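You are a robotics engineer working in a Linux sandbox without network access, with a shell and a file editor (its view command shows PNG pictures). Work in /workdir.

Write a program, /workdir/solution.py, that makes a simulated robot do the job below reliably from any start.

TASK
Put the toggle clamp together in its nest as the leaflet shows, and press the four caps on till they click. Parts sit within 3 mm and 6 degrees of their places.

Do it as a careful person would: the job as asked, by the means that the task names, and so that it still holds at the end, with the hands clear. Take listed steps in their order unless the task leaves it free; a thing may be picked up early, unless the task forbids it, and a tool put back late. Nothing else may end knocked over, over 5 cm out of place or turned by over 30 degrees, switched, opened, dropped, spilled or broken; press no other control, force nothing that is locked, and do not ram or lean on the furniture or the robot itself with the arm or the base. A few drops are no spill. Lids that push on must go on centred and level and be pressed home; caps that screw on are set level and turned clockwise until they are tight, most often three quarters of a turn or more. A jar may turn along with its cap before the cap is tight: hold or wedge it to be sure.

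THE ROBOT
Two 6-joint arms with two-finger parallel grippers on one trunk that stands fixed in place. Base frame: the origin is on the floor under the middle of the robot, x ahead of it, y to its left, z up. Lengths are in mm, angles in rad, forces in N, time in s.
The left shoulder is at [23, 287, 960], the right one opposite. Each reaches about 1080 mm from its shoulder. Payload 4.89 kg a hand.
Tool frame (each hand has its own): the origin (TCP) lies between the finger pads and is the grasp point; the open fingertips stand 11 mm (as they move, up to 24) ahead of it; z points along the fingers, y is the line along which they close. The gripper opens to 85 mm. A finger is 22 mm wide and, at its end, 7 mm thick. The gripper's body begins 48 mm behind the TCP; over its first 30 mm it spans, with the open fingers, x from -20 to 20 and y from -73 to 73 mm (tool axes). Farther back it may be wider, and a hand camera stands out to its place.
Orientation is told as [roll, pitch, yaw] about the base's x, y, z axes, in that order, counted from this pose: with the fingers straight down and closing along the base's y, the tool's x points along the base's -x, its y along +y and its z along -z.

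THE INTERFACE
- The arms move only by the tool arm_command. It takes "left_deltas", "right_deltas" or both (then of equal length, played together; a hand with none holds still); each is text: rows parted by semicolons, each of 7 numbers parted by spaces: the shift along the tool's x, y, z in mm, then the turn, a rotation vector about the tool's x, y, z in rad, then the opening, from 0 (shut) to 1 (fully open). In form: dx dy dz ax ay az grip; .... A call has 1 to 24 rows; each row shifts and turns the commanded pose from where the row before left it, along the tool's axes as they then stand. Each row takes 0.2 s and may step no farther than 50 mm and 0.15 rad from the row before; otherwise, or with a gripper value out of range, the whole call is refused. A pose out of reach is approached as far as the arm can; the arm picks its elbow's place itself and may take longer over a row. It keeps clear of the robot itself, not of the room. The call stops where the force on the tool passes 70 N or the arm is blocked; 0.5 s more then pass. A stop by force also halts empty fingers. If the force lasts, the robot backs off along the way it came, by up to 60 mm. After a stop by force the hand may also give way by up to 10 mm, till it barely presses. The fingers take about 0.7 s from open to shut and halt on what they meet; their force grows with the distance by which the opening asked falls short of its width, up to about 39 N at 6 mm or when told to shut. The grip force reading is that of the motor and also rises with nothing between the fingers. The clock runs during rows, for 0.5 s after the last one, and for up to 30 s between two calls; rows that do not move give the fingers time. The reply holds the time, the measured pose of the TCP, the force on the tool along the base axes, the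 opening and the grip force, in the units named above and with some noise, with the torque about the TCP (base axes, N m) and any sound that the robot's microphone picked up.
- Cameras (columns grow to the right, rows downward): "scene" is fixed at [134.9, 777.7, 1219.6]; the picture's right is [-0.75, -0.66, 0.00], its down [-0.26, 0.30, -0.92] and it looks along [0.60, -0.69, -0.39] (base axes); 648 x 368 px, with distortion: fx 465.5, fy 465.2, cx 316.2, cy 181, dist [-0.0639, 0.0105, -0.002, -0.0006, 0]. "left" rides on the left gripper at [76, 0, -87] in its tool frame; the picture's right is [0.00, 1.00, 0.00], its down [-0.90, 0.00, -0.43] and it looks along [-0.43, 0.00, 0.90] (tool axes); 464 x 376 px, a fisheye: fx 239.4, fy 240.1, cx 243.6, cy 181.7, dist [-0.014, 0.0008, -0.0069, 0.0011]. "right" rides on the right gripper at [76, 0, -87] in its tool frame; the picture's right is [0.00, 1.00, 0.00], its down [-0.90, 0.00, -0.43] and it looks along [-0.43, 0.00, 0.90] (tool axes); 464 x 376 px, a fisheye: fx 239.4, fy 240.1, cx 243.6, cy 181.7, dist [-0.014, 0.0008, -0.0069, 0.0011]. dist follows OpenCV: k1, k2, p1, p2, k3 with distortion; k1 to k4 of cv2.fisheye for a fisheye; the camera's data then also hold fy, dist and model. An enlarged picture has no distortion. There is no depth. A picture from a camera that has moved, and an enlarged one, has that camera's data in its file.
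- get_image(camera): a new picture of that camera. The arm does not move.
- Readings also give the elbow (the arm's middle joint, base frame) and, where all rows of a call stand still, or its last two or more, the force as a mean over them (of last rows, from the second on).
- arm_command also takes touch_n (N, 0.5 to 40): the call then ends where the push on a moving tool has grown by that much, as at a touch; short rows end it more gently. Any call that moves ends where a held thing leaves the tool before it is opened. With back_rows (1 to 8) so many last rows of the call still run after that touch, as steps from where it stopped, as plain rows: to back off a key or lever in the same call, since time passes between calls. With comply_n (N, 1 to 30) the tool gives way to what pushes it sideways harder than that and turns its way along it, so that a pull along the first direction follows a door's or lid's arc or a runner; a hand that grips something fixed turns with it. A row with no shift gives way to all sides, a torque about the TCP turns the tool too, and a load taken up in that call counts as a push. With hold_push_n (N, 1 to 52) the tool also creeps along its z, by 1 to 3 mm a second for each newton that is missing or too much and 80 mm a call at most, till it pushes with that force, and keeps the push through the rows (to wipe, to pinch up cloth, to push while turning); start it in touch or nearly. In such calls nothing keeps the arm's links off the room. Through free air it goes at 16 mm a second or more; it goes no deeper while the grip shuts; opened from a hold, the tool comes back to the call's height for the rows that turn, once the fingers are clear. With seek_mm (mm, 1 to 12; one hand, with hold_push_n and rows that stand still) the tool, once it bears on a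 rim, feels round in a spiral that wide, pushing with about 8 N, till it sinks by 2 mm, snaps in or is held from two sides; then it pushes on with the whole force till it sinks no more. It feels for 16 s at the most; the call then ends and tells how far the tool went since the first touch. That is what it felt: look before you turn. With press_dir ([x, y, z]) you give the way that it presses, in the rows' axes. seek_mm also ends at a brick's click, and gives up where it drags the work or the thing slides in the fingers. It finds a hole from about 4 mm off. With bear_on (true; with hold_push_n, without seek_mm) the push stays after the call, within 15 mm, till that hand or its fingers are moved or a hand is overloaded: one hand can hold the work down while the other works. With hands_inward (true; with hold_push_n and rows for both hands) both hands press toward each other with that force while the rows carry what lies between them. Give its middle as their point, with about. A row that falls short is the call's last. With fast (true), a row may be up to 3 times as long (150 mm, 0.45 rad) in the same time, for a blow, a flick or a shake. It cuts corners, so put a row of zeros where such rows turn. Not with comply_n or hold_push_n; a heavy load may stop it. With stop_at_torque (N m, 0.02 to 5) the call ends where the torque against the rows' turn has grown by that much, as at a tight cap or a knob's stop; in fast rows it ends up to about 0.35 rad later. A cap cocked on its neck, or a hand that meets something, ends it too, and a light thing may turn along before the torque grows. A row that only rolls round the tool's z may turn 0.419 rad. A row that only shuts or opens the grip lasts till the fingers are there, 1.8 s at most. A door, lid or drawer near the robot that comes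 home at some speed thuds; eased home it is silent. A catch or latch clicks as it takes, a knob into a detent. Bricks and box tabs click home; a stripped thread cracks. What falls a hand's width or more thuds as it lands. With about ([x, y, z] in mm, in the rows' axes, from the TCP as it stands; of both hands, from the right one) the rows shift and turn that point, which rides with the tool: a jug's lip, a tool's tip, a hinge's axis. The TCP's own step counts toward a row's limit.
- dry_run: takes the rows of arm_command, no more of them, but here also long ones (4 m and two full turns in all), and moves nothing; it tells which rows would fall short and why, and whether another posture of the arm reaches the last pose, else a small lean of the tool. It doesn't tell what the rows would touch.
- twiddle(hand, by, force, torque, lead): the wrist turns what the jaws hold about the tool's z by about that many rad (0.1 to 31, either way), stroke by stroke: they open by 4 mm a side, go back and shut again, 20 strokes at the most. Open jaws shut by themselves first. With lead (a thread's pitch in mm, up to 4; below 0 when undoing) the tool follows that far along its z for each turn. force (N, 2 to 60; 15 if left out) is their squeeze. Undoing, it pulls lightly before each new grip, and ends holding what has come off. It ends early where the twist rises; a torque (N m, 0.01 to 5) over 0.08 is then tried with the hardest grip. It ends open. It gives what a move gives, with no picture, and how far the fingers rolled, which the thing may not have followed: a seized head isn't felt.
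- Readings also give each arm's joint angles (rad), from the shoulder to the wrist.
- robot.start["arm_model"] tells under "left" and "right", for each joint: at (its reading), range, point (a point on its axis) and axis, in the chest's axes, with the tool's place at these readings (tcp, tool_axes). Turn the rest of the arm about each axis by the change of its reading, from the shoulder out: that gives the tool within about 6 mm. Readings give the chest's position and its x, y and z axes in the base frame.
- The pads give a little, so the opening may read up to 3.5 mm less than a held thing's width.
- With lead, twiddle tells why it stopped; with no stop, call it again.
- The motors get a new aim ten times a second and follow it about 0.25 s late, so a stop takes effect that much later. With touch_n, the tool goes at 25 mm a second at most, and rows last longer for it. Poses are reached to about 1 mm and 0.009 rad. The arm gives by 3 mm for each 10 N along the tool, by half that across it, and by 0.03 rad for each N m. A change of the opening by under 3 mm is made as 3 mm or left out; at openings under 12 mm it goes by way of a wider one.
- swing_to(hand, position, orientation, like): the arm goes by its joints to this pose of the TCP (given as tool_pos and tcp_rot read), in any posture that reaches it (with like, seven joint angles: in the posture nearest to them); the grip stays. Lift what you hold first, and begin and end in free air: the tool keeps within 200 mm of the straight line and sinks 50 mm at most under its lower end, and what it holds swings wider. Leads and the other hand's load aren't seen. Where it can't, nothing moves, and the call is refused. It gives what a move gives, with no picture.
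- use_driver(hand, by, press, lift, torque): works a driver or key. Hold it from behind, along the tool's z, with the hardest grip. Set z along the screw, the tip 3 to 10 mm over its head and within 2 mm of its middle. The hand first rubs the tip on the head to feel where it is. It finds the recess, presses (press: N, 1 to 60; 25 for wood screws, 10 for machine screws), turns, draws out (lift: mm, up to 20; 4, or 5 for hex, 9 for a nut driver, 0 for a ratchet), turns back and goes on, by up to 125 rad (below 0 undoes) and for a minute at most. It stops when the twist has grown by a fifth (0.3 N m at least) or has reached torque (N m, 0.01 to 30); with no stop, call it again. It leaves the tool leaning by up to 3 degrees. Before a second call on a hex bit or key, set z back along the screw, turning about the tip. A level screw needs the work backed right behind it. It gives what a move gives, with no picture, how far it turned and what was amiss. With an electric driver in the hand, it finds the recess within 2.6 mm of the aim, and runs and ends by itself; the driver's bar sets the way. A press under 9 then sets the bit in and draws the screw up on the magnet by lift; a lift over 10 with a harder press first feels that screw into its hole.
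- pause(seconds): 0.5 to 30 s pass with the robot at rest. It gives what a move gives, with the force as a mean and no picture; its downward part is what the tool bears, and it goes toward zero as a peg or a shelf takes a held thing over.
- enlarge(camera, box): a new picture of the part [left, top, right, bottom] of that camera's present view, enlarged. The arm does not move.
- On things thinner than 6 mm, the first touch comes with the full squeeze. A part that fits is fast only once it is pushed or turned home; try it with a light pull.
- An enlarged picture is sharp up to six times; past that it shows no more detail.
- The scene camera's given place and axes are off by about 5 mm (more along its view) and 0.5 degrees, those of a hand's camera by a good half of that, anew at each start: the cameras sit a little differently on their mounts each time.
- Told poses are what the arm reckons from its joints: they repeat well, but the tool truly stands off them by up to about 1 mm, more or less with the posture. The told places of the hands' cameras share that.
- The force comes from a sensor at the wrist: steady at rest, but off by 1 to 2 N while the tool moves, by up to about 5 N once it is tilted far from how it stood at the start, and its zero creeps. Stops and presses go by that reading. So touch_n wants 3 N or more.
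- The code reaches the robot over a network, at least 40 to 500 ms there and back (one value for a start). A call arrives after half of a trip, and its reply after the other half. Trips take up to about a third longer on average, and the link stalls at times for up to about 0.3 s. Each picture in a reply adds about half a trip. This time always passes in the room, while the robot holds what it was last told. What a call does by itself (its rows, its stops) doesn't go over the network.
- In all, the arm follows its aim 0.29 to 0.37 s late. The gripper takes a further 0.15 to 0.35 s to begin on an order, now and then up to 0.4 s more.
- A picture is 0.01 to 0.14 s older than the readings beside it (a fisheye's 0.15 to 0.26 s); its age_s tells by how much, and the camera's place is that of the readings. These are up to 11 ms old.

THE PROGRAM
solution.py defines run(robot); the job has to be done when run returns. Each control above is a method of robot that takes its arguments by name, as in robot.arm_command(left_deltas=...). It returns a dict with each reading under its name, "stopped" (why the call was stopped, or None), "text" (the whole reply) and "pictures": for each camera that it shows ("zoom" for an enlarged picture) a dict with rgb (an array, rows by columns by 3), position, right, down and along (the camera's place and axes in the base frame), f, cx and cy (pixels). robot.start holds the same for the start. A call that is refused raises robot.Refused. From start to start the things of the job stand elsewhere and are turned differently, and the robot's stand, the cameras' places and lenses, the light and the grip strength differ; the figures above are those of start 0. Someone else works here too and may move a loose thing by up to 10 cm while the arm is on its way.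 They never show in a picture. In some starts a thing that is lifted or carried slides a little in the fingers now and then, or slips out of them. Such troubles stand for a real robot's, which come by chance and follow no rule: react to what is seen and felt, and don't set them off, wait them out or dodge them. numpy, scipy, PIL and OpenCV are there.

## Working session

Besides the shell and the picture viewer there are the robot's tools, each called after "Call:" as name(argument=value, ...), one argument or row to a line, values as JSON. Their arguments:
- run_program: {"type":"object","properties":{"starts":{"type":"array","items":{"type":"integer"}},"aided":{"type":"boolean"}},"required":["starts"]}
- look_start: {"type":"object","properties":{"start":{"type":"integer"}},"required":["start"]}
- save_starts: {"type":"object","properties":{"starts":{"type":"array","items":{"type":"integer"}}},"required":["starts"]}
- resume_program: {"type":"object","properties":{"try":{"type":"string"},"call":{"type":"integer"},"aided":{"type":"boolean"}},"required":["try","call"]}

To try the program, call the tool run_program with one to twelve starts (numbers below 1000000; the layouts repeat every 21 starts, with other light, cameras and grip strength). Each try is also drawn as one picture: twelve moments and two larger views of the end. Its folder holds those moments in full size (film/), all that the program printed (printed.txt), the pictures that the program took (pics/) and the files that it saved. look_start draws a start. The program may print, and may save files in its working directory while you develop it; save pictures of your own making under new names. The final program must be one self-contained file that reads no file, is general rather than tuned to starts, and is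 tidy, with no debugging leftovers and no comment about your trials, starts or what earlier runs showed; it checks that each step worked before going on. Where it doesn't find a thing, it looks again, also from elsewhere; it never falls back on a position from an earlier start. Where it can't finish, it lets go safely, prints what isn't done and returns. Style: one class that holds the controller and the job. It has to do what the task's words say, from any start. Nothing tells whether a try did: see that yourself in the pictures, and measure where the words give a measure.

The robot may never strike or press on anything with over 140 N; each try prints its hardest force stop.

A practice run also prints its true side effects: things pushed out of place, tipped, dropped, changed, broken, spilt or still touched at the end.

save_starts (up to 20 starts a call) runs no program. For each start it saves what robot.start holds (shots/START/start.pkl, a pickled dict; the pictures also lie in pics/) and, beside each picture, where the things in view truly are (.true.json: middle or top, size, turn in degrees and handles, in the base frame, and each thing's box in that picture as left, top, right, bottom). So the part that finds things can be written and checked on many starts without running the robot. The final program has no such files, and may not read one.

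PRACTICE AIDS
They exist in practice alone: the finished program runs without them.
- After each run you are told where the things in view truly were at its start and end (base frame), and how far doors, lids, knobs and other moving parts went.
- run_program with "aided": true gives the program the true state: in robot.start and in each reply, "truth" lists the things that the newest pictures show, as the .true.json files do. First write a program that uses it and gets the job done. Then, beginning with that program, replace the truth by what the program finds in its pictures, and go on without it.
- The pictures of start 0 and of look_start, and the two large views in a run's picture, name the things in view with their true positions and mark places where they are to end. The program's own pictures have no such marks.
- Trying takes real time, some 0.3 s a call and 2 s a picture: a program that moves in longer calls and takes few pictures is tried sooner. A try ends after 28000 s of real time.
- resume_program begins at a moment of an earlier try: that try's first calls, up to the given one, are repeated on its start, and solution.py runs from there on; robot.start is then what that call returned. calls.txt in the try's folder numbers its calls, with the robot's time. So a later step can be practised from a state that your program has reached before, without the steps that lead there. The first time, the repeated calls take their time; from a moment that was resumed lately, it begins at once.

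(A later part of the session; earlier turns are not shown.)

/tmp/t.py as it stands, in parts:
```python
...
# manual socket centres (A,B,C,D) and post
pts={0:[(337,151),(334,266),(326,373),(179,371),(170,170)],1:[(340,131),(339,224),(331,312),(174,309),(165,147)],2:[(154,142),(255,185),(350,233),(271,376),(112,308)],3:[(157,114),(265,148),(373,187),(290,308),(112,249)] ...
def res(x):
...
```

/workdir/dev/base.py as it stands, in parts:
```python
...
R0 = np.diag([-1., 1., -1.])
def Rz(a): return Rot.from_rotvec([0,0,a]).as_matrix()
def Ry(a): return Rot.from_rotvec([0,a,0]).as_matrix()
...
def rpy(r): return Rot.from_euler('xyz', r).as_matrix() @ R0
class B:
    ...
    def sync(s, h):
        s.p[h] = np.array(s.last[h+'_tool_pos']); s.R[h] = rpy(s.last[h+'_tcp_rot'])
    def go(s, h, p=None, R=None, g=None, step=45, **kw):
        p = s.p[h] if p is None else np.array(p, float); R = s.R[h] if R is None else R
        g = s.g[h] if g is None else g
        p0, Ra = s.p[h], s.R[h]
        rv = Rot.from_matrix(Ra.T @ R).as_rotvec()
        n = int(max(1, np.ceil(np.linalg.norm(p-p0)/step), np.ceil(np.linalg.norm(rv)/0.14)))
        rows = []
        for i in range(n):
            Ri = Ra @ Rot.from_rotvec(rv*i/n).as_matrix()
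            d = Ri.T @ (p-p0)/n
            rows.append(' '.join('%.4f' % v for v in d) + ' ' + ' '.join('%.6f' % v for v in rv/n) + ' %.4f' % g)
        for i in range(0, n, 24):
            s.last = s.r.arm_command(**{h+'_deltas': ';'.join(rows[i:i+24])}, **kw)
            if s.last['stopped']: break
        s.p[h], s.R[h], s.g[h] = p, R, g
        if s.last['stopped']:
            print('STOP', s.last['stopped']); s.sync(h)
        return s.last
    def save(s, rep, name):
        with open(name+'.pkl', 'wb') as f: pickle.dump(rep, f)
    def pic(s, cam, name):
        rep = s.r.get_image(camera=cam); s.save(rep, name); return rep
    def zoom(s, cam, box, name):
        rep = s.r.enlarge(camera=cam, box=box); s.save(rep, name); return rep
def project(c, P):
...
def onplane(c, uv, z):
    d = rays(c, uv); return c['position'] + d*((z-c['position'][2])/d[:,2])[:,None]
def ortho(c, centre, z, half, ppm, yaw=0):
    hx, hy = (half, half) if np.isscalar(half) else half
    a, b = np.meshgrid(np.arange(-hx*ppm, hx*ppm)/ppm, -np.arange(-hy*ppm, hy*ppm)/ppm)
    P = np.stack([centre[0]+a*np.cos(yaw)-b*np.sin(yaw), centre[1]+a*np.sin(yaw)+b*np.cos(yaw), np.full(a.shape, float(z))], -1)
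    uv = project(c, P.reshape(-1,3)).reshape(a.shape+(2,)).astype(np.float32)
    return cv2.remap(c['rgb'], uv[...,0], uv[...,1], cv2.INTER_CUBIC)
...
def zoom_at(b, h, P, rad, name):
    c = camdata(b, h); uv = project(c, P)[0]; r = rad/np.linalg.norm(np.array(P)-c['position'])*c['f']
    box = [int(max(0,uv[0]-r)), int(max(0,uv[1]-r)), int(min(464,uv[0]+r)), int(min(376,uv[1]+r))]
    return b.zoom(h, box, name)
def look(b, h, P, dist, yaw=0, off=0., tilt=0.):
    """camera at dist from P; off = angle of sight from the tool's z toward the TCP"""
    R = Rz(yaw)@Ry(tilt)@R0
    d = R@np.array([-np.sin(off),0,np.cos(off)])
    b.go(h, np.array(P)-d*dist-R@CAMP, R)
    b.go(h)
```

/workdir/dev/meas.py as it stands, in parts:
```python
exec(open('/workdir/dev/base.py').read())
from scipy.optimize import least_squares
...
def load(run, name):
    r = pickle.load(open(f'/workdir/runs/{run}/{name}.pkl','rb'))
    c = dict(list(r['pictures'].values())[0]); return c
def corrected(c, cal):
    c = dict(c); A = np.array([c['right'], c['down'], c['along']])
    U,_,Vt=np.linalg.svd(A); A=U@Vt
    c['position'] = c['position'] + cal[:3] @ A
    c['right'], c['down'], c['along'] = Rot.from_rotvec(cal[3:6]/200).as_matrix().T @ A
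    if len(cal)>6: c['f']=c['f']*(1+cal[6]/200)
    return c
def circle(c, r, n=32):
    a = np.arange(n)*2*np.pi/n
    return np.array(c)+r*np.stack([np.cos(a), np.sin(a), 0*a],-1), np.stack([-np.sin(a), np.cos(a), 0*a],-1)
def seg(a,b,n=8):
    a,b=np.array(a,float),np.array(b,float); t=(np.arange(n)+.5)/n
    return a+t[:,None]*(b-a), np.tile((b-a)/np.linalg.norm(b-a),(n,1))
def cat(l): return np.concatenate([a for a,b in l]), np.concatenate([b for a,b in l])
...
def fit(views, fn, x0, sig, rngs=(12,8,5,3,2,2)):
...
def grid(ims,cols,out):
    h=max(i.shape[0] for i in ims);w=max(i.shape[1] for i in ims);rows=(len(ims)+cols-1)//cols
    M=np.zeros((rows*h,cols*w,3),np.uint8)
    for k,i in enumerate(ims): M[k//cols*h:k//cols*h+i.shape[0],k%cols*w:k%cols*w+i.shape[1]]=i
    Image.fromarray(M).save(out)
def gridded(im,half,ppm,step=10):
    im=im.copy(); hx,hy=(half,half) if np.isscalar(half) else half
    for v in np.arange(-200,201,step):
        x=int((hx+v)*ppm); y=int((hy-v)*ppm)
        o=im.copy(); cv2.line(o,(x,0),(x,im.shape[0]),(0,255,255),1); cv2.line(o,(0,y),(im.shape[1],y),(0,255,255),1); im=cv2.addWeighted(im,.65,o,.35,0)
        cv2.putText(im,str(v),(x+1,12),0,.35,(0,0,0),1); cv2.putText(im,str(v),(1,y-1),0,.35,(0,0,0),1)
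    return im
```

View /tmp/a.png

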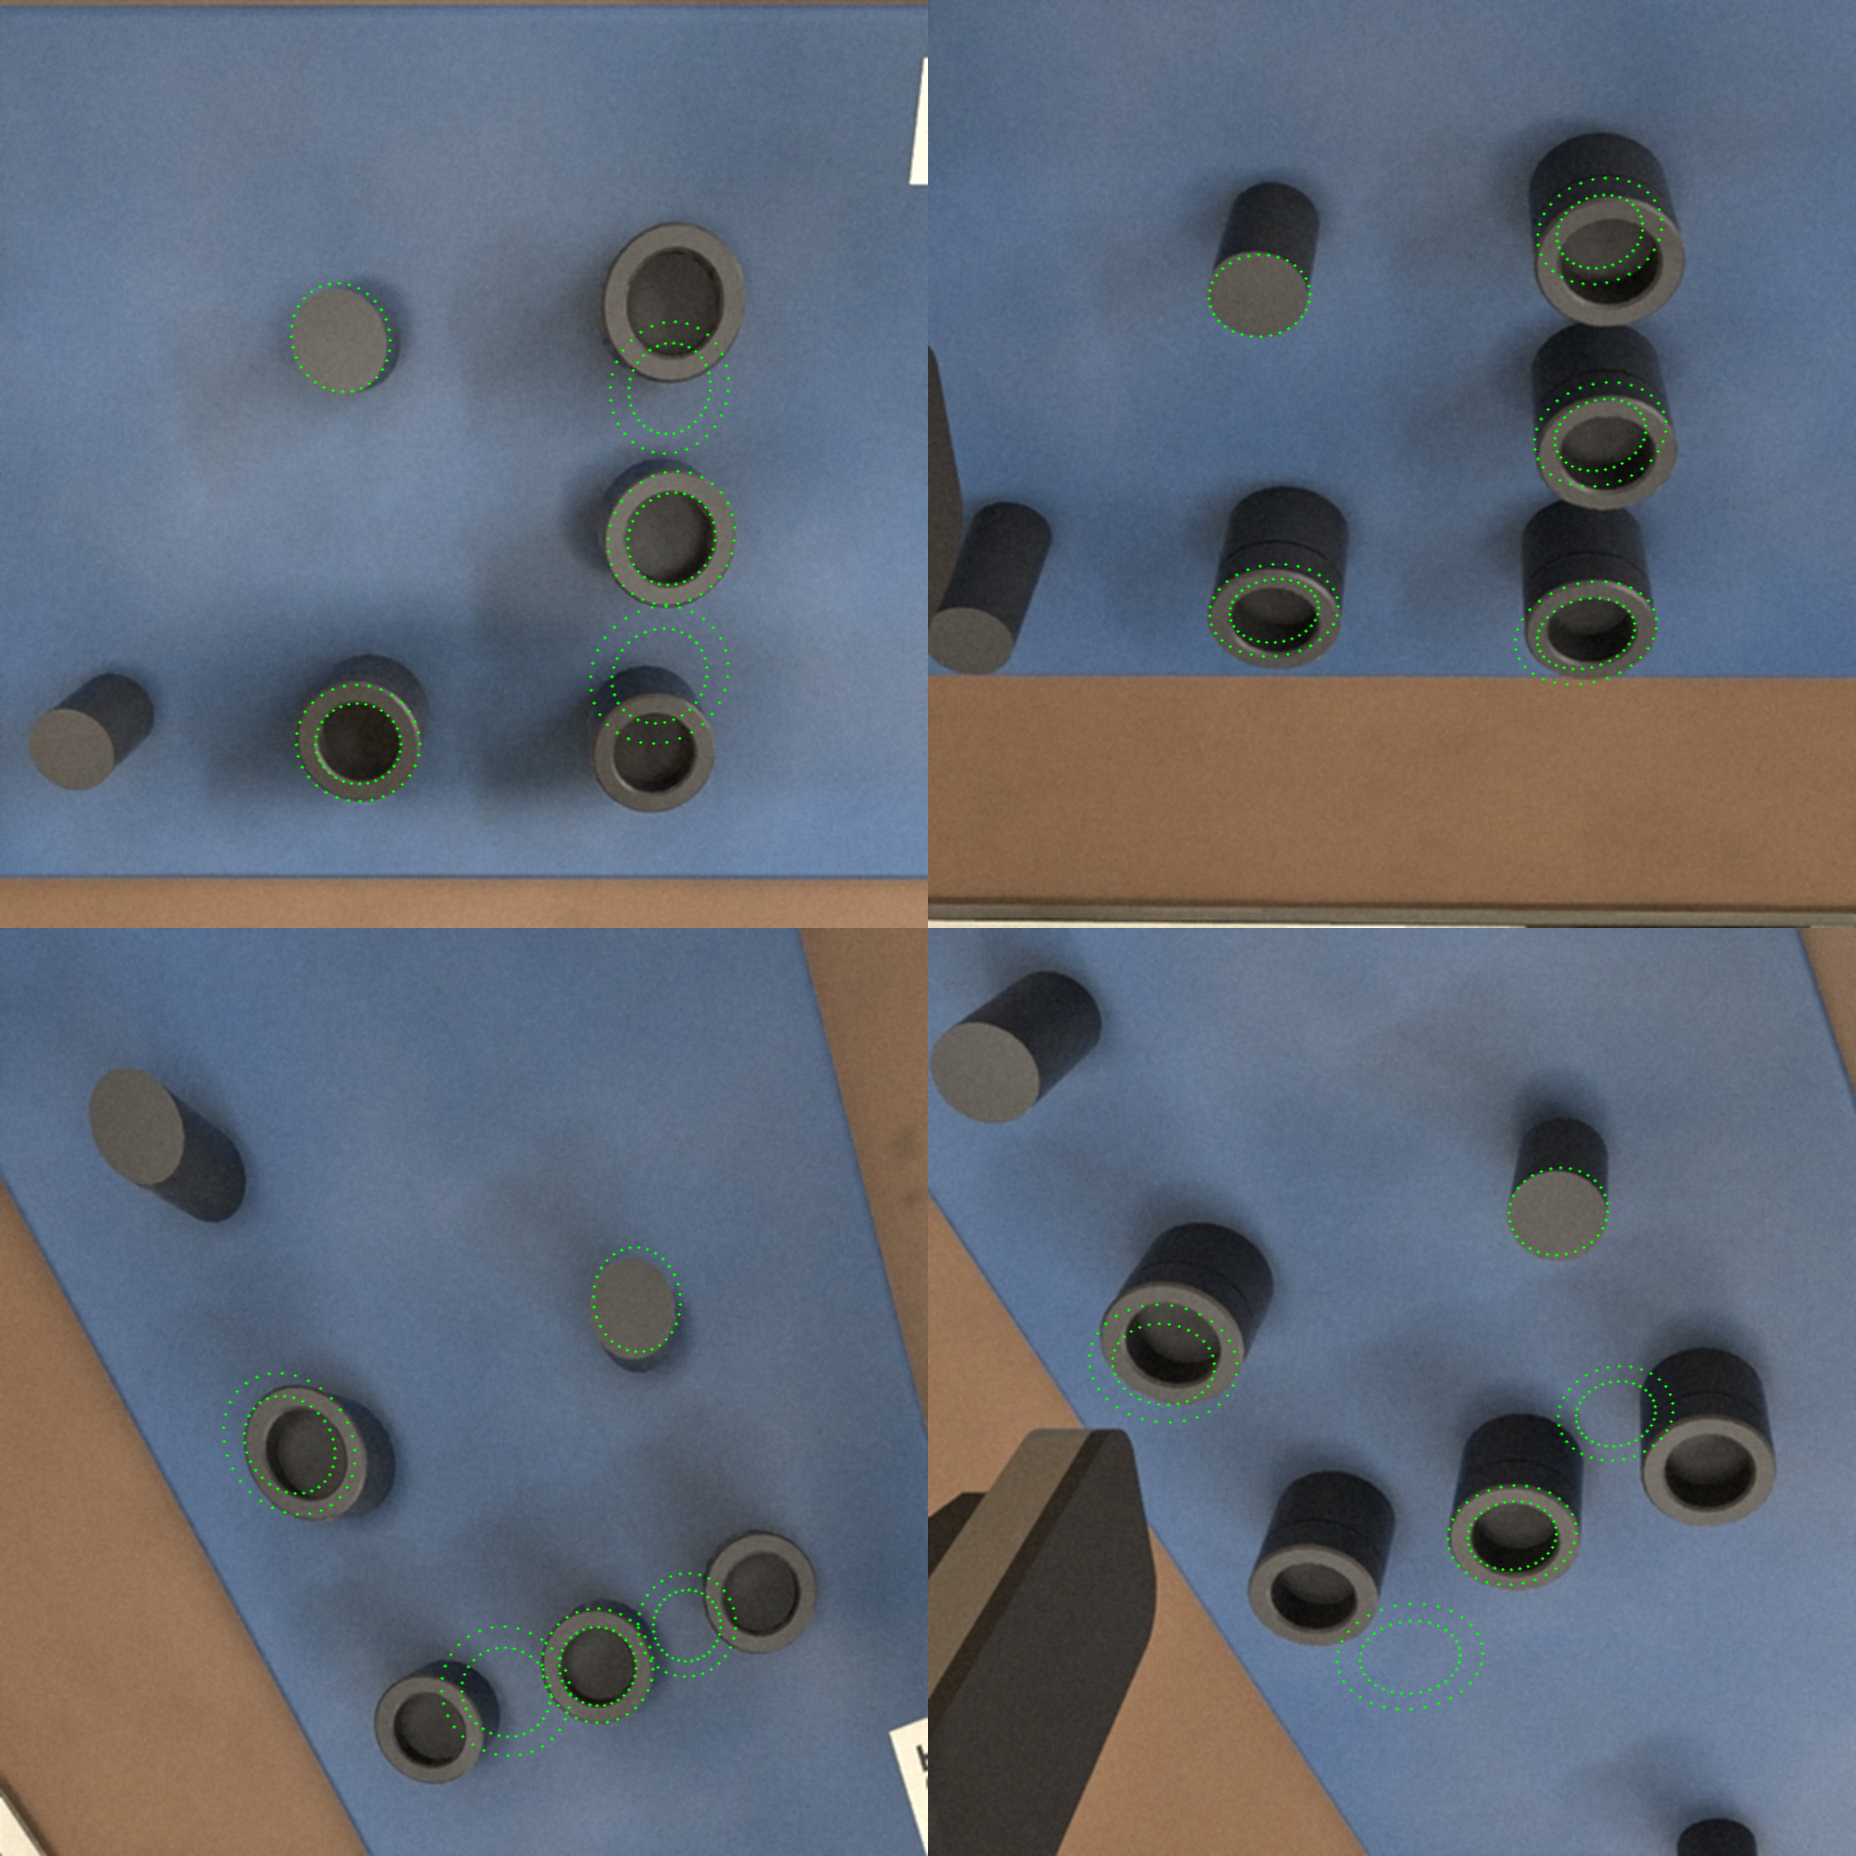

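```bash
cd /workdir; sed -i 's/6:\[(102,260),(198,324),(286,376)/6:[(286,376),(198,324),(102,260)/' /tmp/t.py; python3 /tmp/t.py
```

```text
[-0.94  0.93  0.17  0.2  -0.25 -0.01]
[[787.88  20.16 768.18]
 [820.76  21.08 767.57]
 [855.79  20.08 766.87]
 [853.87 -29.97 767.28]
 [792.88 -28.64 768.17]]
0.7214084568623907
median res 0.3953409648779836
[-0.9   1.6  -2.67 -0.12 -0.19 -0.3 ]
[[787.7   20.41 771.11]
 [820.79  21.44 771.05]
 [855.77  20.4  771.15]
 [853.83 -29.58 771.09]
 [792.87 -28.82 771.46]] [10.35  6.96  6.99 -0.  ]
median res 0.39179715878456345
[-0.93  2.22 -4.09 -0.15 -0.17 -0.3 ] [10.34  6.96  6.99  0.05]
[[787.69  20.41 772.63]
 [820.79  21.44 772.57]
 [855.76  20.4  772.68]
 [853.82 -29.56 772.64]
 [792.87 -28.82 772.98]]
```

```bash
cd /workdir; cat > /tmp/t.py <<'EOF'
exec(open('/workdir/dev/meas.py').read())
np.set_printoptions(precision=2,suppress=True,linewidth=150)
run='005_start0'
V=[load(run,'n%d'%k) for k in range(9)]+[load(run,'nall')]
y=np.load('/tmp/calL.npy')
c=corrected(V[9],y[:6]); 
print('corners',onplane(c,[(112,165),(430,239),(378,366),(106,313)],751))
print('bolts',onplane(c,[(121,182),(415,251),(370,357),(115,306)],755))
def tri(obs):
    f=lambda P: np.concatenate([project(corrected(V[k],y[:6]),P)[0]-u for k,u in obs])
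    r=least_squares(f,[800,0,760.]); return r.x, np.abs(r.fun).max()
print('armpost',tri([(0,(39,372)),(1,(20,320)),(3,(230,417)),(4,(68,99)),(5,(29,72)),(7,(350,411))]))
print('hpost',tri([(8,(336,297)),(9,(358,305))]))
for u,w in [((234,140),(121,208)),((311,151),(141,212)),((309,196),(139,225)),((233,185),(120,220))]: print('block',tri([(7,u),(9,w)]), onplane(corrected(V[7],y[:6]),u,766))
EOF
python3 /tmp/t.py
```

```text
corners [[ 748.99 -137.17  751.  ]
 [ 747.47  164.35  751.  ]
 [ 884.97  167.19  751.  ]
 [ 887.1  -138.    751.  ]]
bolts [[ 760.59 -127.36  755.  ]
 [ 760.57  153.05  755.  ]
 [ 874.92  152.22  755.  ]
 [ 875.99 -127.64  755.  ]]
armpost (array([853.63, -76.49, 775.35]), np.float64(3.151968749040236))
hpost (array([825.47, 118.72, 758.5 ]), np.float64(4.106360377418014))
block (array([ 779.89, -126.3 ,  754.67]), np.float64(2.184399705574208)) [[ 778.91 -122.9   766.  ]]
block (array([770.59, -75.2 , 874.83]), np.float64(2.9615262325806953)) [[777.03 -99.36 766.  ]]
block (array([776.89, -70.75, 893.02]), np.float64(1.5097086854736688)) [[789.95 -98.63 766.  ]]
block (array([ 788.66, -114.13,  793.56]), np.float64(0.822391605027633)) [[ 791.76 -122.35  766.  ]]
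```

```bash
cd /workdir; python3 - <<'EOF'
s=open('dev/base.py').read()
s=s.replace("""            print('STOP', s.last['stopped']); s.sync(h)
""","""            print('STOP', s.last['stopped']); s.sync(h)
        elif np.linalg.norm(np.array(s.last[h+'_tool_pos'])-p)>4 or np.linalg.norm(Rot.from_matrix(R.T@rpy(s.last[h+'_tcp_rot'])).as_rotvec())>.03:
            print('SHORT', s.last['text'][-400:]); s.sync(h)
""")
s=s.replace("""        rep = s.r.enlarge(camera=cam, box=box); s.save(rep, name); return rep""","""        rep = s.r.enlarge(camera=cam, box=box); rep['state']={k:v for k,v in s.last.items() if k!='pictures'}; s.save(rep, name); return rep
    def err(s,h):
        return np.round(np.r_[np.array(s.last[h+'_tool_pos'])-s.p[h], 1000*Rot.from_matrix(rpy(s.last[h+'_tcp_rot'])@s.R[h].T).as_rotvec()],1)""")
open('dev/base.py','w').write(s)
EOF
cat > dev/ex1.py <<'EOF'
def run(robot):
    b = B(robot); t0=time.time(); h='right'
    b.go('left',[500,450,1090])
    N=[822,-8,760]
    b.go(h,[700,-50,1000]); print('err',b.err(h)); b.go(h); print('err',b.err(h)); b.go(h); print('err',b.err(h))
    for d in ([.3,0,0],[.3,0,0],[.3,0,0],[0,.3,0],[0,.3,0],[0,0,-.3],[0,0,-.3],[-1,0,0],[-1,0,0],[0,-1,0],[0,0,1],[10,0,0],[-10,0,0],[0,0,-30]):
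        b.go(h,b.p[h]+d); print(d,'err',b.err(h),b.last[h+'_wrist_force'])
    k=0
    for yaw,off,d,tilt in [(0,0.1,190,0),(0,.4,200,-.5),(0,.1,200,.35),(-1.4,0.3,190,0),(-1.0,.3,200,-.5),(1.4,0.3,190,0),(1.4,.3,200,-.6),(.6,.3,200,-.7)]:
        look(b,h,N,d,yaw,off,tilt); print('err',b.err(h))
        zoom_at(b,h,N,65,'n%d'%k); k+=1
    for P in ([815,-95,760],[815,105,760]):
        for yaw,off,tilt in [(0,.3,0),(.5,.3,-.6),(1.3,.3,-.4)]:
            look(b,h,P,230,yaw,off,tilt); zoom_at(b,h,P,78,'n%d'%k); k+=1
    b.go(h,[800,-300,830],R0)
    for g in (1,.75,.5,.3,.15,0):
        r=b.go(h,g=g); r=b.go(h); print(g,r[h+'_gripper_width'],r[h+'_finger_force'],r['t'])
        b.zoom(h,[244-135,190,244+135,376] if g>.6 else [244-70,190,244+70,330],'f%d'%(g*100))
    b.pic(h,'fclosed')
    b.go(h,[700,-150,800],R0); b.go(h,[700,-150,770],R0); 
    r=b.go(h,[700,-150,755],R0,step=1,touch_n=3); print(r['text'])
    b.go(h,[700,-150,770],R0); b.go(h,g=.5); b.go(h)
    r=b.go(h,[700,-150,750],R0,step=1,touch_n=3); print(r['text'][:900])
    b.go(h,[700,-150,770],R0); b.go(h,g=1); b.go(h);b.go(h,[700,-150,760],R0)
    r=b.go(h,[700,-150,745],R0,step=1,touch_n=3); print(r['text'][:900])
    b.go(h,[700,-150,850],R0)
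    # the left camera looks at the right hand
    b.go(h,[650,-30,950],R0)
    b.go('left',[600,330,1000],Rz(-np.pi/2)@Ry(-1.0)@R0); b.go('left')
    zoom_at(b,'left',[630,-30,1040],140,'g0')
    b.go(h,R=Rz(1.57)@R0); b.go(h)
    zoom_at(b,'left',[630,-30,1040],140,'g1')
    b.go(h,g=.25); b.go(h)
    zoom_at(b,'left',[630,-30,1010],100,'g2')
    b.pic('left','g3')
    print(time.time()-t0)
EOF
cat dev/base.py dev/ex1.py > solution.py
```

```text
(no output)
```

Call:
run_program(
  starts=[0],
)

```text
start 0: the program ran to its end; ended at 117 s after 104 calls; force stops 0; side effects: none; picture: runs/006_start0/film.png
truly, at the start (base frame, mm): pivot pin middle [855.0, -235.0, 766.0], turned -61.0 degrees; pivot pin middle [980.0, -284.0, 758.0], turned -113.0 degrees; pivot pin middle [818.0, -292.0, 766.0], turned -51.0 degrees; pivot pin middle [628.0, -10.0, 758.0], turned 136.0 degrees; lower base cheek middle [765.0, 451.0, 742.0], turned 77.0 degrees; toggle link middle [894.0, -340.0, 760.0], turned -91.0 degrees; bronze bush middle [612.0, -211.0, 746.0], turned 164.0 degrees; upper base cheek middle [915.0, 306.0, 773.0], turned -86.0 degrees; toggle link middle [893.0, -392.0, 760.0], turned -91.0 degrees; bronze bush middle [816.0, -354.0, 754.0], turned -177.0 degrees; clamp arm middle [685.0, 431.0, 746.0], turned 7.0 degrees; clamp handle middle [658.0, -457.0, 749.0], turned -110.0 degrees; clamp spindle middle [658.0, 247.0, 748.0], turned 17.0 degrees; push cap middle [693.0, -327.0, 746.0], turned 83.0 degrees; push cap middle [607.0, -55.0, 746.0], turned 178.0 degrees; push cap middle [629.0, -250.0, 746.0], turned -113.0 degrees
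truly, at the end (base frame, mm): pivot pin middle [855.0, -235.0, 766.0], turned -61.0 degrees; pivot pin middle [980.0, -284.0, 758.0], turned -113.0 degrees; pivot pin middle [818.0, -292.0, 766.0], turned -51.0 degrees; pivot pin middle [628.0, -10.0, 758.0], turned 136.0 degrees; lower base cheek middle [765.0, 451.0, 742.0], turned 77.0 degrees; toggle link middle [894.0, -340.0, 760.0], turned -91.0 degrees; bronze bush middle [612.0, -211.0, 746.0], turned 164.0 degrees; upper base cheek middle [915.0, 306.0, 773.0], turned -86.0 degrees; toggle link middle [893.0, -392.0, 760.0], turned -91.0 degrees; bronze bush middle [816.0, -354.0, 754.0], turned -177.0 degrees; clamp arm middle [685.0, 431.0, 746.0], turned 7.0 degrees; clamp handle middle [658.0, -457.0, 749.0], turned -110.0 degrees; clamp spindle middle [658.0, 247.0, 748.0], turned 17.0 degrees; push cap middle [693.0, -327.0, 746.0], turned 83.0 degrees; push cap middle [607.0, -55.0, 746.0], turned 178.0 degrees; push cap middle [629.0, -250.0, 746.0], turned -113.0 degrees
0, -354.0, 1269.8]
right joints allow a turn about the tool's z of: [2.793, -3.142]
chest position: [0.1, 0.1, 960.0]
chest axes: [[1.0, 0.0, 0.0], [0.0, 1.0, 0.0], [0.0, 0.0, 1.0]]
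stopped in row 9 (right hand): the force on the tool changed by as much as was asked; the commanded pose now lies on the row's line, as far along as the tool got
STOP stopped in row 10 (right hand): the force on the tool changed by as much as was asked; the commanded pose now lies on the row's line, as far along as the tool got
t: 95.0
left_tool_pos: [499.7, 450.2, 1090.0]
left_tcp_rot: [0.0, 0.0, 0.0]
left_wrist_force: [-0.2, 0.0, 0.3]
left_moment: [-0.02, -0.08, -0.04]
left_gripper_width: 85.3
left_finger_force: 0.0
left_joint angles: [-0.377, -0.164, 0.0, 1.855, 1.691, 1.571, -0.377]
left_elbow: [-2.0, 388.0, 1378.9]
right_tool_pos: [700.0, -150.0, 762.4]
right_tcp_rot: [0.0, 0.005, -0.002]
right_wrist_force: [0.0, 0.4, 0.6]
right_moment: [-0.04, -0.03, 0.02]
right_gripper_width: 43.2
right_finger_force: 0.4
right_joint angles: [0.204, 0.759, 0.0, 1.548, 2.302, 1.569, 0.206]
right_elbow: [345.0, -354.2, 1268.0]
right joints allow a turn about the tool's z of: [2.793, -3.142]
chest position: [0.1, 0.1, 960.0]
chest axes: [[1.0, 0.0, 0.0], [0.0, 1.0, 0.0], [0.0, 0.0, 1.0]]
stopped in row 10 (right hand): the force on the tool changed by as much as was asked; the commanded pose now lies on the row's line, as fa
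STOP stopped in row 11 (right hand): the force on the tool changed by as much as was asked; the commanded pose now lies on the row's line, as far along as the tool got
t: 102.1
left_tool_pos: [499.7, 450.2, 1090.0]
left_tcp_rot: [0.0, 0.0, 0.0]
left_wrist_force: [0.0, -0.2, 0.2]
left_moment: [0.01, -0.04, -0.02]
left_gripper_width: 85.3
left_finger_force: 0.1
left_joint angles: [-0.377, -0.164, 0.0, 1.855, 1.691, 1.571, -0.377]
left_elbow: [-2.0, 388.0, 1378.9]
right_tool_pos: [700.4, -149.9, 751.2]
right_tcp_rot: [0.0, -0.007, -0.001]
right_wrist_force: [0.3, 0.8, 1.7]
right_moment: [-0.09, 0.06, 0.0]
right_gripper_width: 85.3
right_finger_force: 0.1
right_joint angles: [0.206, 0.775, 0.0, 1.56, 2.342, 1.573, 0.206]
right_elbow: [349.9, -353.1, 1264.1]
right joints allow a turn about the tool's z of: [2.793, -3.142]
chest position: [0.1, 0.1, 960.0]
chest axes: [[1.0, 0.0, 0.0], [0.0, 1.0, 0.0], [0.0, 0.0, 1.0]]
stopped in row 11 (right hand): the force on the tool changed by as much as was asked; the commanded pose now lies on the row's line, as far 
115.1393723487854
```

```bash
cd /workdir; grep -v -E '^(left_|chest|right_elbow|right_moment|right_joint)' runs/006*/printed.txt | cut -c1-250;  python3 - <<'EOF'
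exec(open('/workdir/dev/meas.py').read())
grid([load('006_start0',n)['rgb'] for n in ['f100','f50','f15','fclosed','g0','g1','g2','g3']],4,'/tmp/a.png')
EOF
```

```text
err [ 0.3 -1.1  0.   2.   0.   0. ]
err [ 0.9 -0.6  0.1  2.   0.   0. ]
err [ 0.9 -0.7  0.   2.   0.   0. ]
[0.3, 0, 0] err [ 0.6 -0.6  0.   2.   0.   0. ] [-0.6, 0.1, -0.1]
[0.3, 0, 0] err [ 0.3 -0.7  0.   2.   0.   0. ] [-0.6, 0.0, 0.2]
[0.3, 0, 0] err [0.7 0.2 0.2 2.  0.  0. ] [-0.2, 0.5, -0.5]
[0, 0.3, 0] err [ 0.7 -0.1  0.1  2.   0.   0. ] [-0.2, 0.4, -0.6]
[0, 0.3, 0] err [ 0.7 -0.4  0.1  2.   0.   0. ] [-0.2, 0.4, -0.2]
[0, 0, -0.3] err [ 0.7 -0.4  0.4  2.   0.   0. ] [-0.2, 0.7, -0.5]
[0, 0, -0.3] err [ 0.8 -0.6 -0.5  2.   0.   0. ] [-0.3, 0.7, -0.9]
[-1, 0, 0] err [ 0.1 -0.5 -0.6  2.   0.   0. ] [0.0, 0.2, -0.4]
[-1, 0, 0] err [ 1.2 -0.5 -0.4  2.   0.   0. ] [0.1, 0.3, -0.1]
[0, -1, 0] err [ 0.6  0.  -0.5  2.   0.   0. ] [0.3, 0.3, 0.0]
[0, 0, 1] err [ 0.7 -0.1 -0.5  2.   0.   0. ] [0.1, 0.1, -0.5]
[10, 0, 0] err [ 0.6 -0.6 -0.   2.   0.   0. ] [0.5, 0.7, -0.5]
[-10, 0, 0] err [ 0.6 -0.2 -0.6  2.   0.   0. ] [0.3, 0.5, -0.1]
[0, 0, -30] err [0.8 0.1 0.3 2.  0.  0. ] [0.1, 1.2, -0.2]
err [-1.  -1.1  0.2  4.  -5.   2. ]
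err [ 0.7 -0.3 -0.2  2.6  4.   3.4]
SHORT .0, 0.051, 1.384, 1.553, 0.318]
right hand out of reach, approached as far as the arm can: row 5 (row 5: joint 3 at its end (1 is at the shoulder); short by 9.0 mm and 0.052 rad)
right joints allow a turn about the tool's z of: [2.618, -3.316]
err [-0.2  0.2  0.4  0.   0.   0. ]
err [-0.3  0.6  0.5  1.6  2.3  0. ]
err [ 0.   0.8  1.2  1.6  3.1 -5. ]
err [-0.6  0.7  0.4  3.6  3.4 -4. ]
err [-0.4  0.8  1.   1.3  1.5 -2.9]
err [-0.8  0.9  0.5  4.1 -3.3 -3.7]
SHORT 442, 1.318, 0.0, 0.089, 1.44, 1.566, 0.363]
right hand out of reach, approached as far as the arm can: row 10 (row 10: joint 3 at its end (1 is at the shoulder); short by 16.0 mm and 0.087 rad)
right joints allow a turn about the tool's z of: [2.618, -3.316]
1 85.3 0.1 72.0
0.75 64.0 0.1 74.3
0.5 42.1 0.0 76.9
0.3 25.2 0.0 79.2
0.15 13.3 0.1 81.6
0 0.0 29.6 83.9
STOP stopped in row 9 (right hand): the force on the tool changed by as much as was asked; the commanded pose now lies on the row's line, as far along as the tool got
t: 89.1
right_tool_pos: [698.3, -149.8, 764.3]
right_tcp_rot: [0.0, 0.005, -0.002]
right_wrist_force: [0.8, 0.6, 0.4]
right_gripper_width: 0.0
right_finger_force: 29.1
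right joints allow a turn about the tool's z of: [2.793, -3.142]
stopped in row 9 (right hand): the force on the tool changed by as much as was asked; the commanded pose now lies on the row's line, as far along as the tool got
STOP stopped in row 10 (right hand): the force on the tool changed by as much as was asked; the commanded pose now lies on the row's line, as far along as the tool got
t: 95.0
right_tool_pos: [700.0, -150.0, 762.4]
right_tcp_rot: [0.0, 0.005, -0.002]
right_wrist_force: [0.0, 0.4, 0.6]
right_gripper_width: 43.2
right_finger_force: 0.4
right joints allow a turn about the tool's z of: [2.793, -3.142]
stopped in row 10 (right hand): the force on the tool changed by as much as was asked; the commanded pose now lies on the row's line, as fa
STOP stopped in row 11 (right hand): the force on the tool changed by as much as was asked; the commanded pose now lies on the row's line, as far along as the tool got
t: 102.1
right_tool_pos: [700.4, -149.9, 751.2]
right_tcp_rot: [0.0, -0.007, -0.001]
right_wrist_force: [0.3, 0.8, 1.7]
right_gripper_width: 85.3
right_finger_force: 0.1
right joints allow a turn about the tool's z of: [2.793, -3.142]
stopped in row 11 (right hand): the force on the tool changed by as much as was asked; the commanded pose now lies on the row's line, as far 
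115.1393723487854
```

View /tmp/a.png

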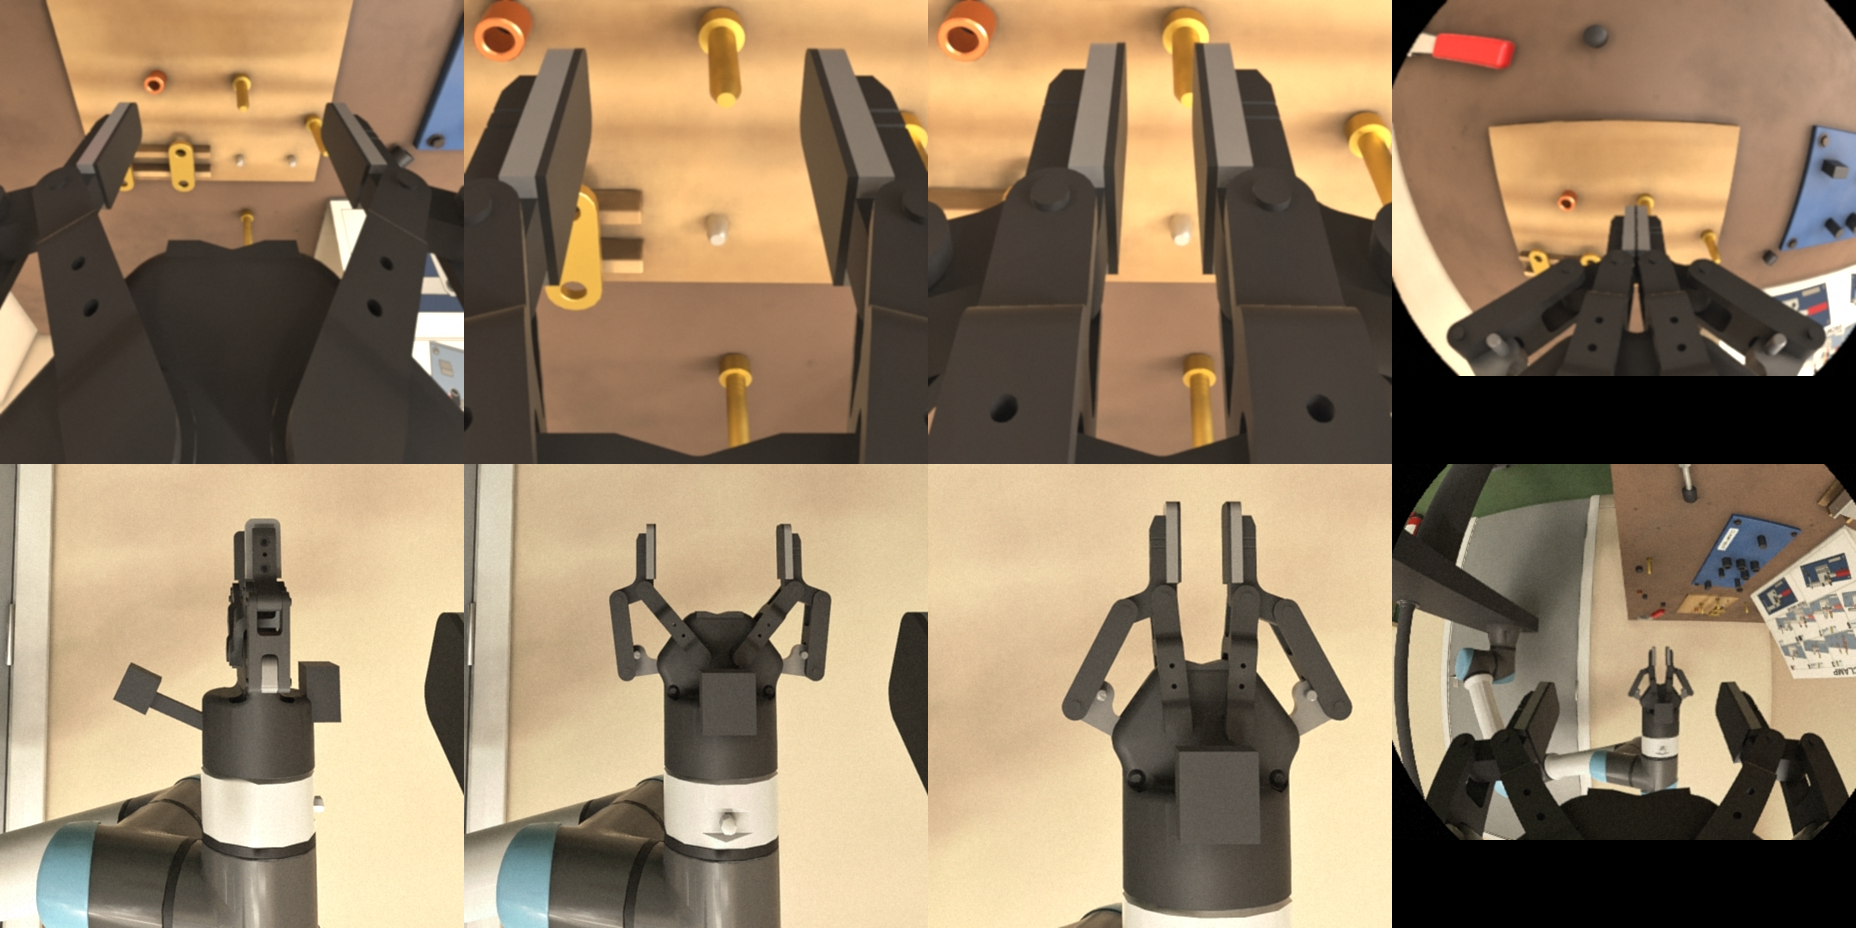

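```bash
cd /workdir; cat > /tmp/t.py <<'EOF'
exec(open('/workdir/dev/meas.py').read())
np.set_printoptions(precision=2,suppress=True,linewidth=150)
V=[load('006_start0','n%d'%k) for k in range(14)]
P0=np.array([[787.7,20.4,768],[820.8,21.4,768],[855.8,20.4,768],[853.8,-29.6,768],[792.9,-28.8,768.4]])
def pts(P,r1=10.35,r2=7,r3=7): return cat([circle(p,r1) for p in P[:4]]+[circle(p,r2) for p in P[:4]]+[circle(P[4],r3)])
# coarse shift per view
obs=[]
for v in V[:8]:
    P,T=pts(P0); uv=project(v,P); t=project(v,P+.1*T)-uv; t/=np.linalg.norm(t,axis=1)[:,None]
    sm=cv2.GaussianBlur(np.sqrt(v['rgb'].astype(np.float32)),(0,0),1.2); gx,gy=cv2.Sobel(sm,-1,1,0)/8,cv2.Sobel(sm,-1,0,1)/8
    best=(0,)
    for dx in range(-30,31):
        for dy in range(-30,31):
            q=np.clip(np.round(uv+[dx,dy]).astype(int),0,463); s=np.minimum(np.linalg.norm(-gx[q[:,1],q[:,0]]*t[:,1:]+gy[q[:,1],q[:,0]]*t[:,:1],axis=1),.6).mean()
            if s>best[0]: best=(s,dx,dy)
    obs.append(project(v,P0)+best[1:]); print(best,end=' ')
def res(x): return np.concatenate([(project(corrected(v,x[:6]),P0+x[6:])-o).ravel() for v,o in zip(V,obs)]+[x[:3]/2.5,x[3:6]/1])
x=least_squares(res,np.zeros(9)); print(x.x,np.abs(x.fun).mean())
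def fn(x,v): return (corrected(v,np.r_[x[:6],x[-1]]),*pts(x[6:21].reshape(-1,3),*x[21:24]))
y=fit(V[:8],fn,np.r_[x.x[:6],(P0+x.x[6:]).ravel(),10.35,7,7,0],np.r_[2.5,2.5,2.5,1,1,1,np.full(18,10),.01],(4,3,2,2))
print(y[:6]);print(y[6:21].reshape(-1,3),y[21:]); np.save('/workdir/dev/calR.npy',y[:6])
y2=fit(V[:8],fn,y,np.r_[2.5,2.5,2.5,1,1,1,np.full(18,10),10],(2,2)); print(y2[:6],y2[21:]);print(y2[6:21].reshape(-1,3))
# per-view residual shift
for v in V[:8]:
    z=fit([v],lambda x,v:(corrected(v,y[:6]),*pts(y[6:21].reshape(-1,3)+x,*y[21:24])),np.zeros(3),np.full(3,3.),(2,2)); print(z)
# left calibration with the nest's height fixed
VL=[load('005_start0','n%d'%k) for k in range(7)]
z=fit(VL,lambda x,v:(corrected(v,x[:6]),*pts(y[6:21].reshape(-1,3)+[x[6],x[7],0],*y[21:24])),np.r_[-.9,.9,.2,.2,-.2,0,0,0],np.r_[2.5,2.5,2.5,1,1,1,3,3],(8,6,4,2,2)); print(z); np.save('/workdir/dev/calL.npy',z[:6])
A=y[6:9]
ims=[gridded(ortho(corrected(V[k],y[:6]),A+[0,0,0]+np.array([30,dy,0]),748,80,4,-np.pi/2),80,4) for k,dy in ((8,-100),(11,100))]
grid(ims,2,'/tmp/a.png')
EOF
python3 /tmp/t.py
```

```text
(np.float64(0.5278987281135334), 0, 0) (np.float64(0.5917039877314886), 0, 0) (np.float64(0.5275910897255446), 0, -1) (np.float64(0.5355606730243784), 3, -2) (np.float64(0.5784931853712277), 2, -2) (np.float64(0.5542991123275294), -2, -3) (np.float64(0.5619891965885722), -2, -2) (np.float64(0.5862900788316721), -2, -1) [-0.28  1.07 -0.14  0.03  0.2   0.05  0.75 -0.12  0.46] 0.3112701098712403
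median res 0.424014810188727
[ 0.05  1.24  0.95  0.54 -0.12  0.16]
[[788.39  20.36 768.29]
 [821.43  21.32 768.17]
 [856.43  20.21 768.12]
 [854.35 -29.78 768.17]
 [793.47 -28.85 768.64]] [10.37  6.82  6.98 -0.  ]
median res 0.429822301986456
[ 0.08  1.32  2.32  0.66 -0.16  0.16] [10.37  6.82  6.97 -1.49]
[[788.42  20.34 768.25]
 [821.42  21.31 768.14]
 [856.44  20.22 768.06]
 [854.36 -29.79 768.12]
 [793.48 -28.83 768.63]]
median res 0.3381904100958817
[0.02 0.08 0.18]
median res 0.3680289505604856
[ 0.29  0.01 -0.22]
median res 0.3084625991878191
[-0.04 -0.1  -0.01]
median res 0.3696905358749148
[0.15 0.03 0.42]
median res 0.3410753534083891
[-0.01  0.02 -0.4 ]
median res 0.3581457241738117
[ 0.03 -0.07 -0.08]
median res 0.3164006058172368
[-0.2  -0.08  0.21]
median res 0.46506471271803534
[-0.01 -0.08  0.08]
median res 0.42227558883586025
[-0.86  0.48  0.05 -0.   -0.24 -0.21 -0.58  0.12]
```

View /tmp/a.png

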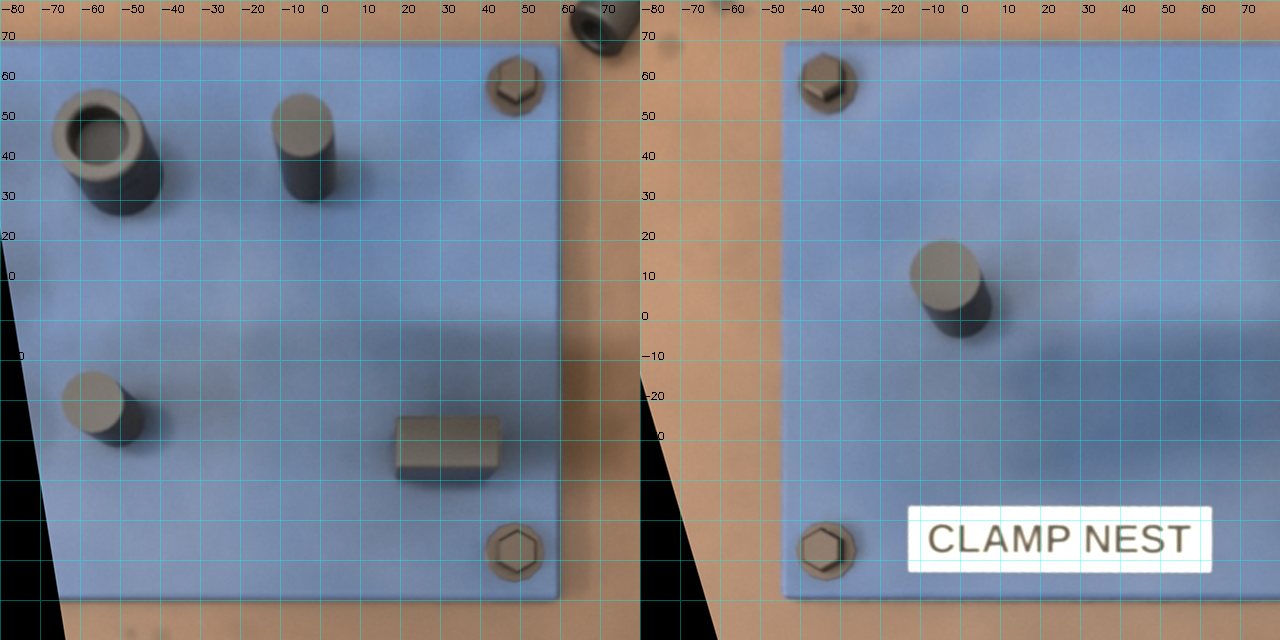

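```bash
cd /workdir; cat > /tmp/t.py <<'EOF'
exec(open('/workdir/dev/meas.py').read())
np.set_printoptions(precision=2,suppress=True,linewidth=150)
cR=np.load('dev/calR.npy'); cL=np.load('dev/calL.npy')
V=[corrected(load('006_start0','n%d'%k),cR) for k in range(14)]
A=np.array([788.39,20.36,0]); M=Rz(-np.pi/2)
W=lambda PT:(PT[0]@M.T+A,PT[1]@M.T)
print('armpost',fit(V[8:11]+V[0:2]+V[4:5],lambda x,v:(v,*W(circle(x[:3],x[3]))),[97.3,66,772.5,7],np.full(4,5.),(6,4,3,2)))
print('hpost',fit(V[11:14],lambda x,v:(v,*W(circle(x[:3],x[3]))),[-99.5,33.5,769.5,8],np.full(4,5.),(6,4,3,2)))
def rect(u0,u1,v0,v1,z,n=8): 
    c=[(u0,v0,z),(u1,v0,z),(u1,v1,z),(u0,v1,z)]; return cat([seg(c[i],c[(i+1)%4],n) for i in range(4)])
print('block',fit(V[8:11],lambda x,v:(v,*W(rect(*x))),[118,142,-10,2,768],np.full(5,5.),(6,4,3,2)))
print('plate',fit(V,lambda x,v:(v,*W(rect(*x,n=40))),[-144.3,160,-40,99.5,748],np.full(5,5.),(4,3,2)))
print('label',fit(V[11:],lambda x,v:(v,*W(rect(*x,n=20))),[-113,-38,-33,-17,748],np.full(5,5.),(4,3,2)))
L=lambda n:corrected(load('005_start0',n),cL); Rr=lambda n:corrected(load('005_start0',n),cR)
ims=[gridded(ortho(L('upper0'),[915,306],768,70,5,np.radians(-86)),70,5),
gridded(ortho(L('spindle0'),[658,247],748,70,5,np.radians(17+90)),70,5),
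gridded(ortho(L('arm0'),[685,431],752,(87.5,25),8,np.radians(7)),(87.5,25),8),
gridded(ortho(Rr('handle0'),[658,-457],755,(87.5,40),8,np.radians(-110)),(87.5,40),8)]
im=np.vstack([np.hstack(ims[:2]),ims[2],ims[3]]); Image.fromarray(im).save('/tmp/a.png')
EOF
python3 /tmp/t.py
```

```text
median res 0.22562717331264687
armpost [ 97.41  66.12 772.39   6.99]
median res 0.14784553037353715
hpost [-100.04   33.4   768.88    8.  ]
median res 0.22159006331374007
block [118.49 141.71  -9.52   2.18 767.76]
median res 0.0
plate [-144.89  159.37  -39.82   99.97  747.36]
median res 0.1330208985259376
label [-113.06  -37.15  -33.29  -16.57  748.39]
```

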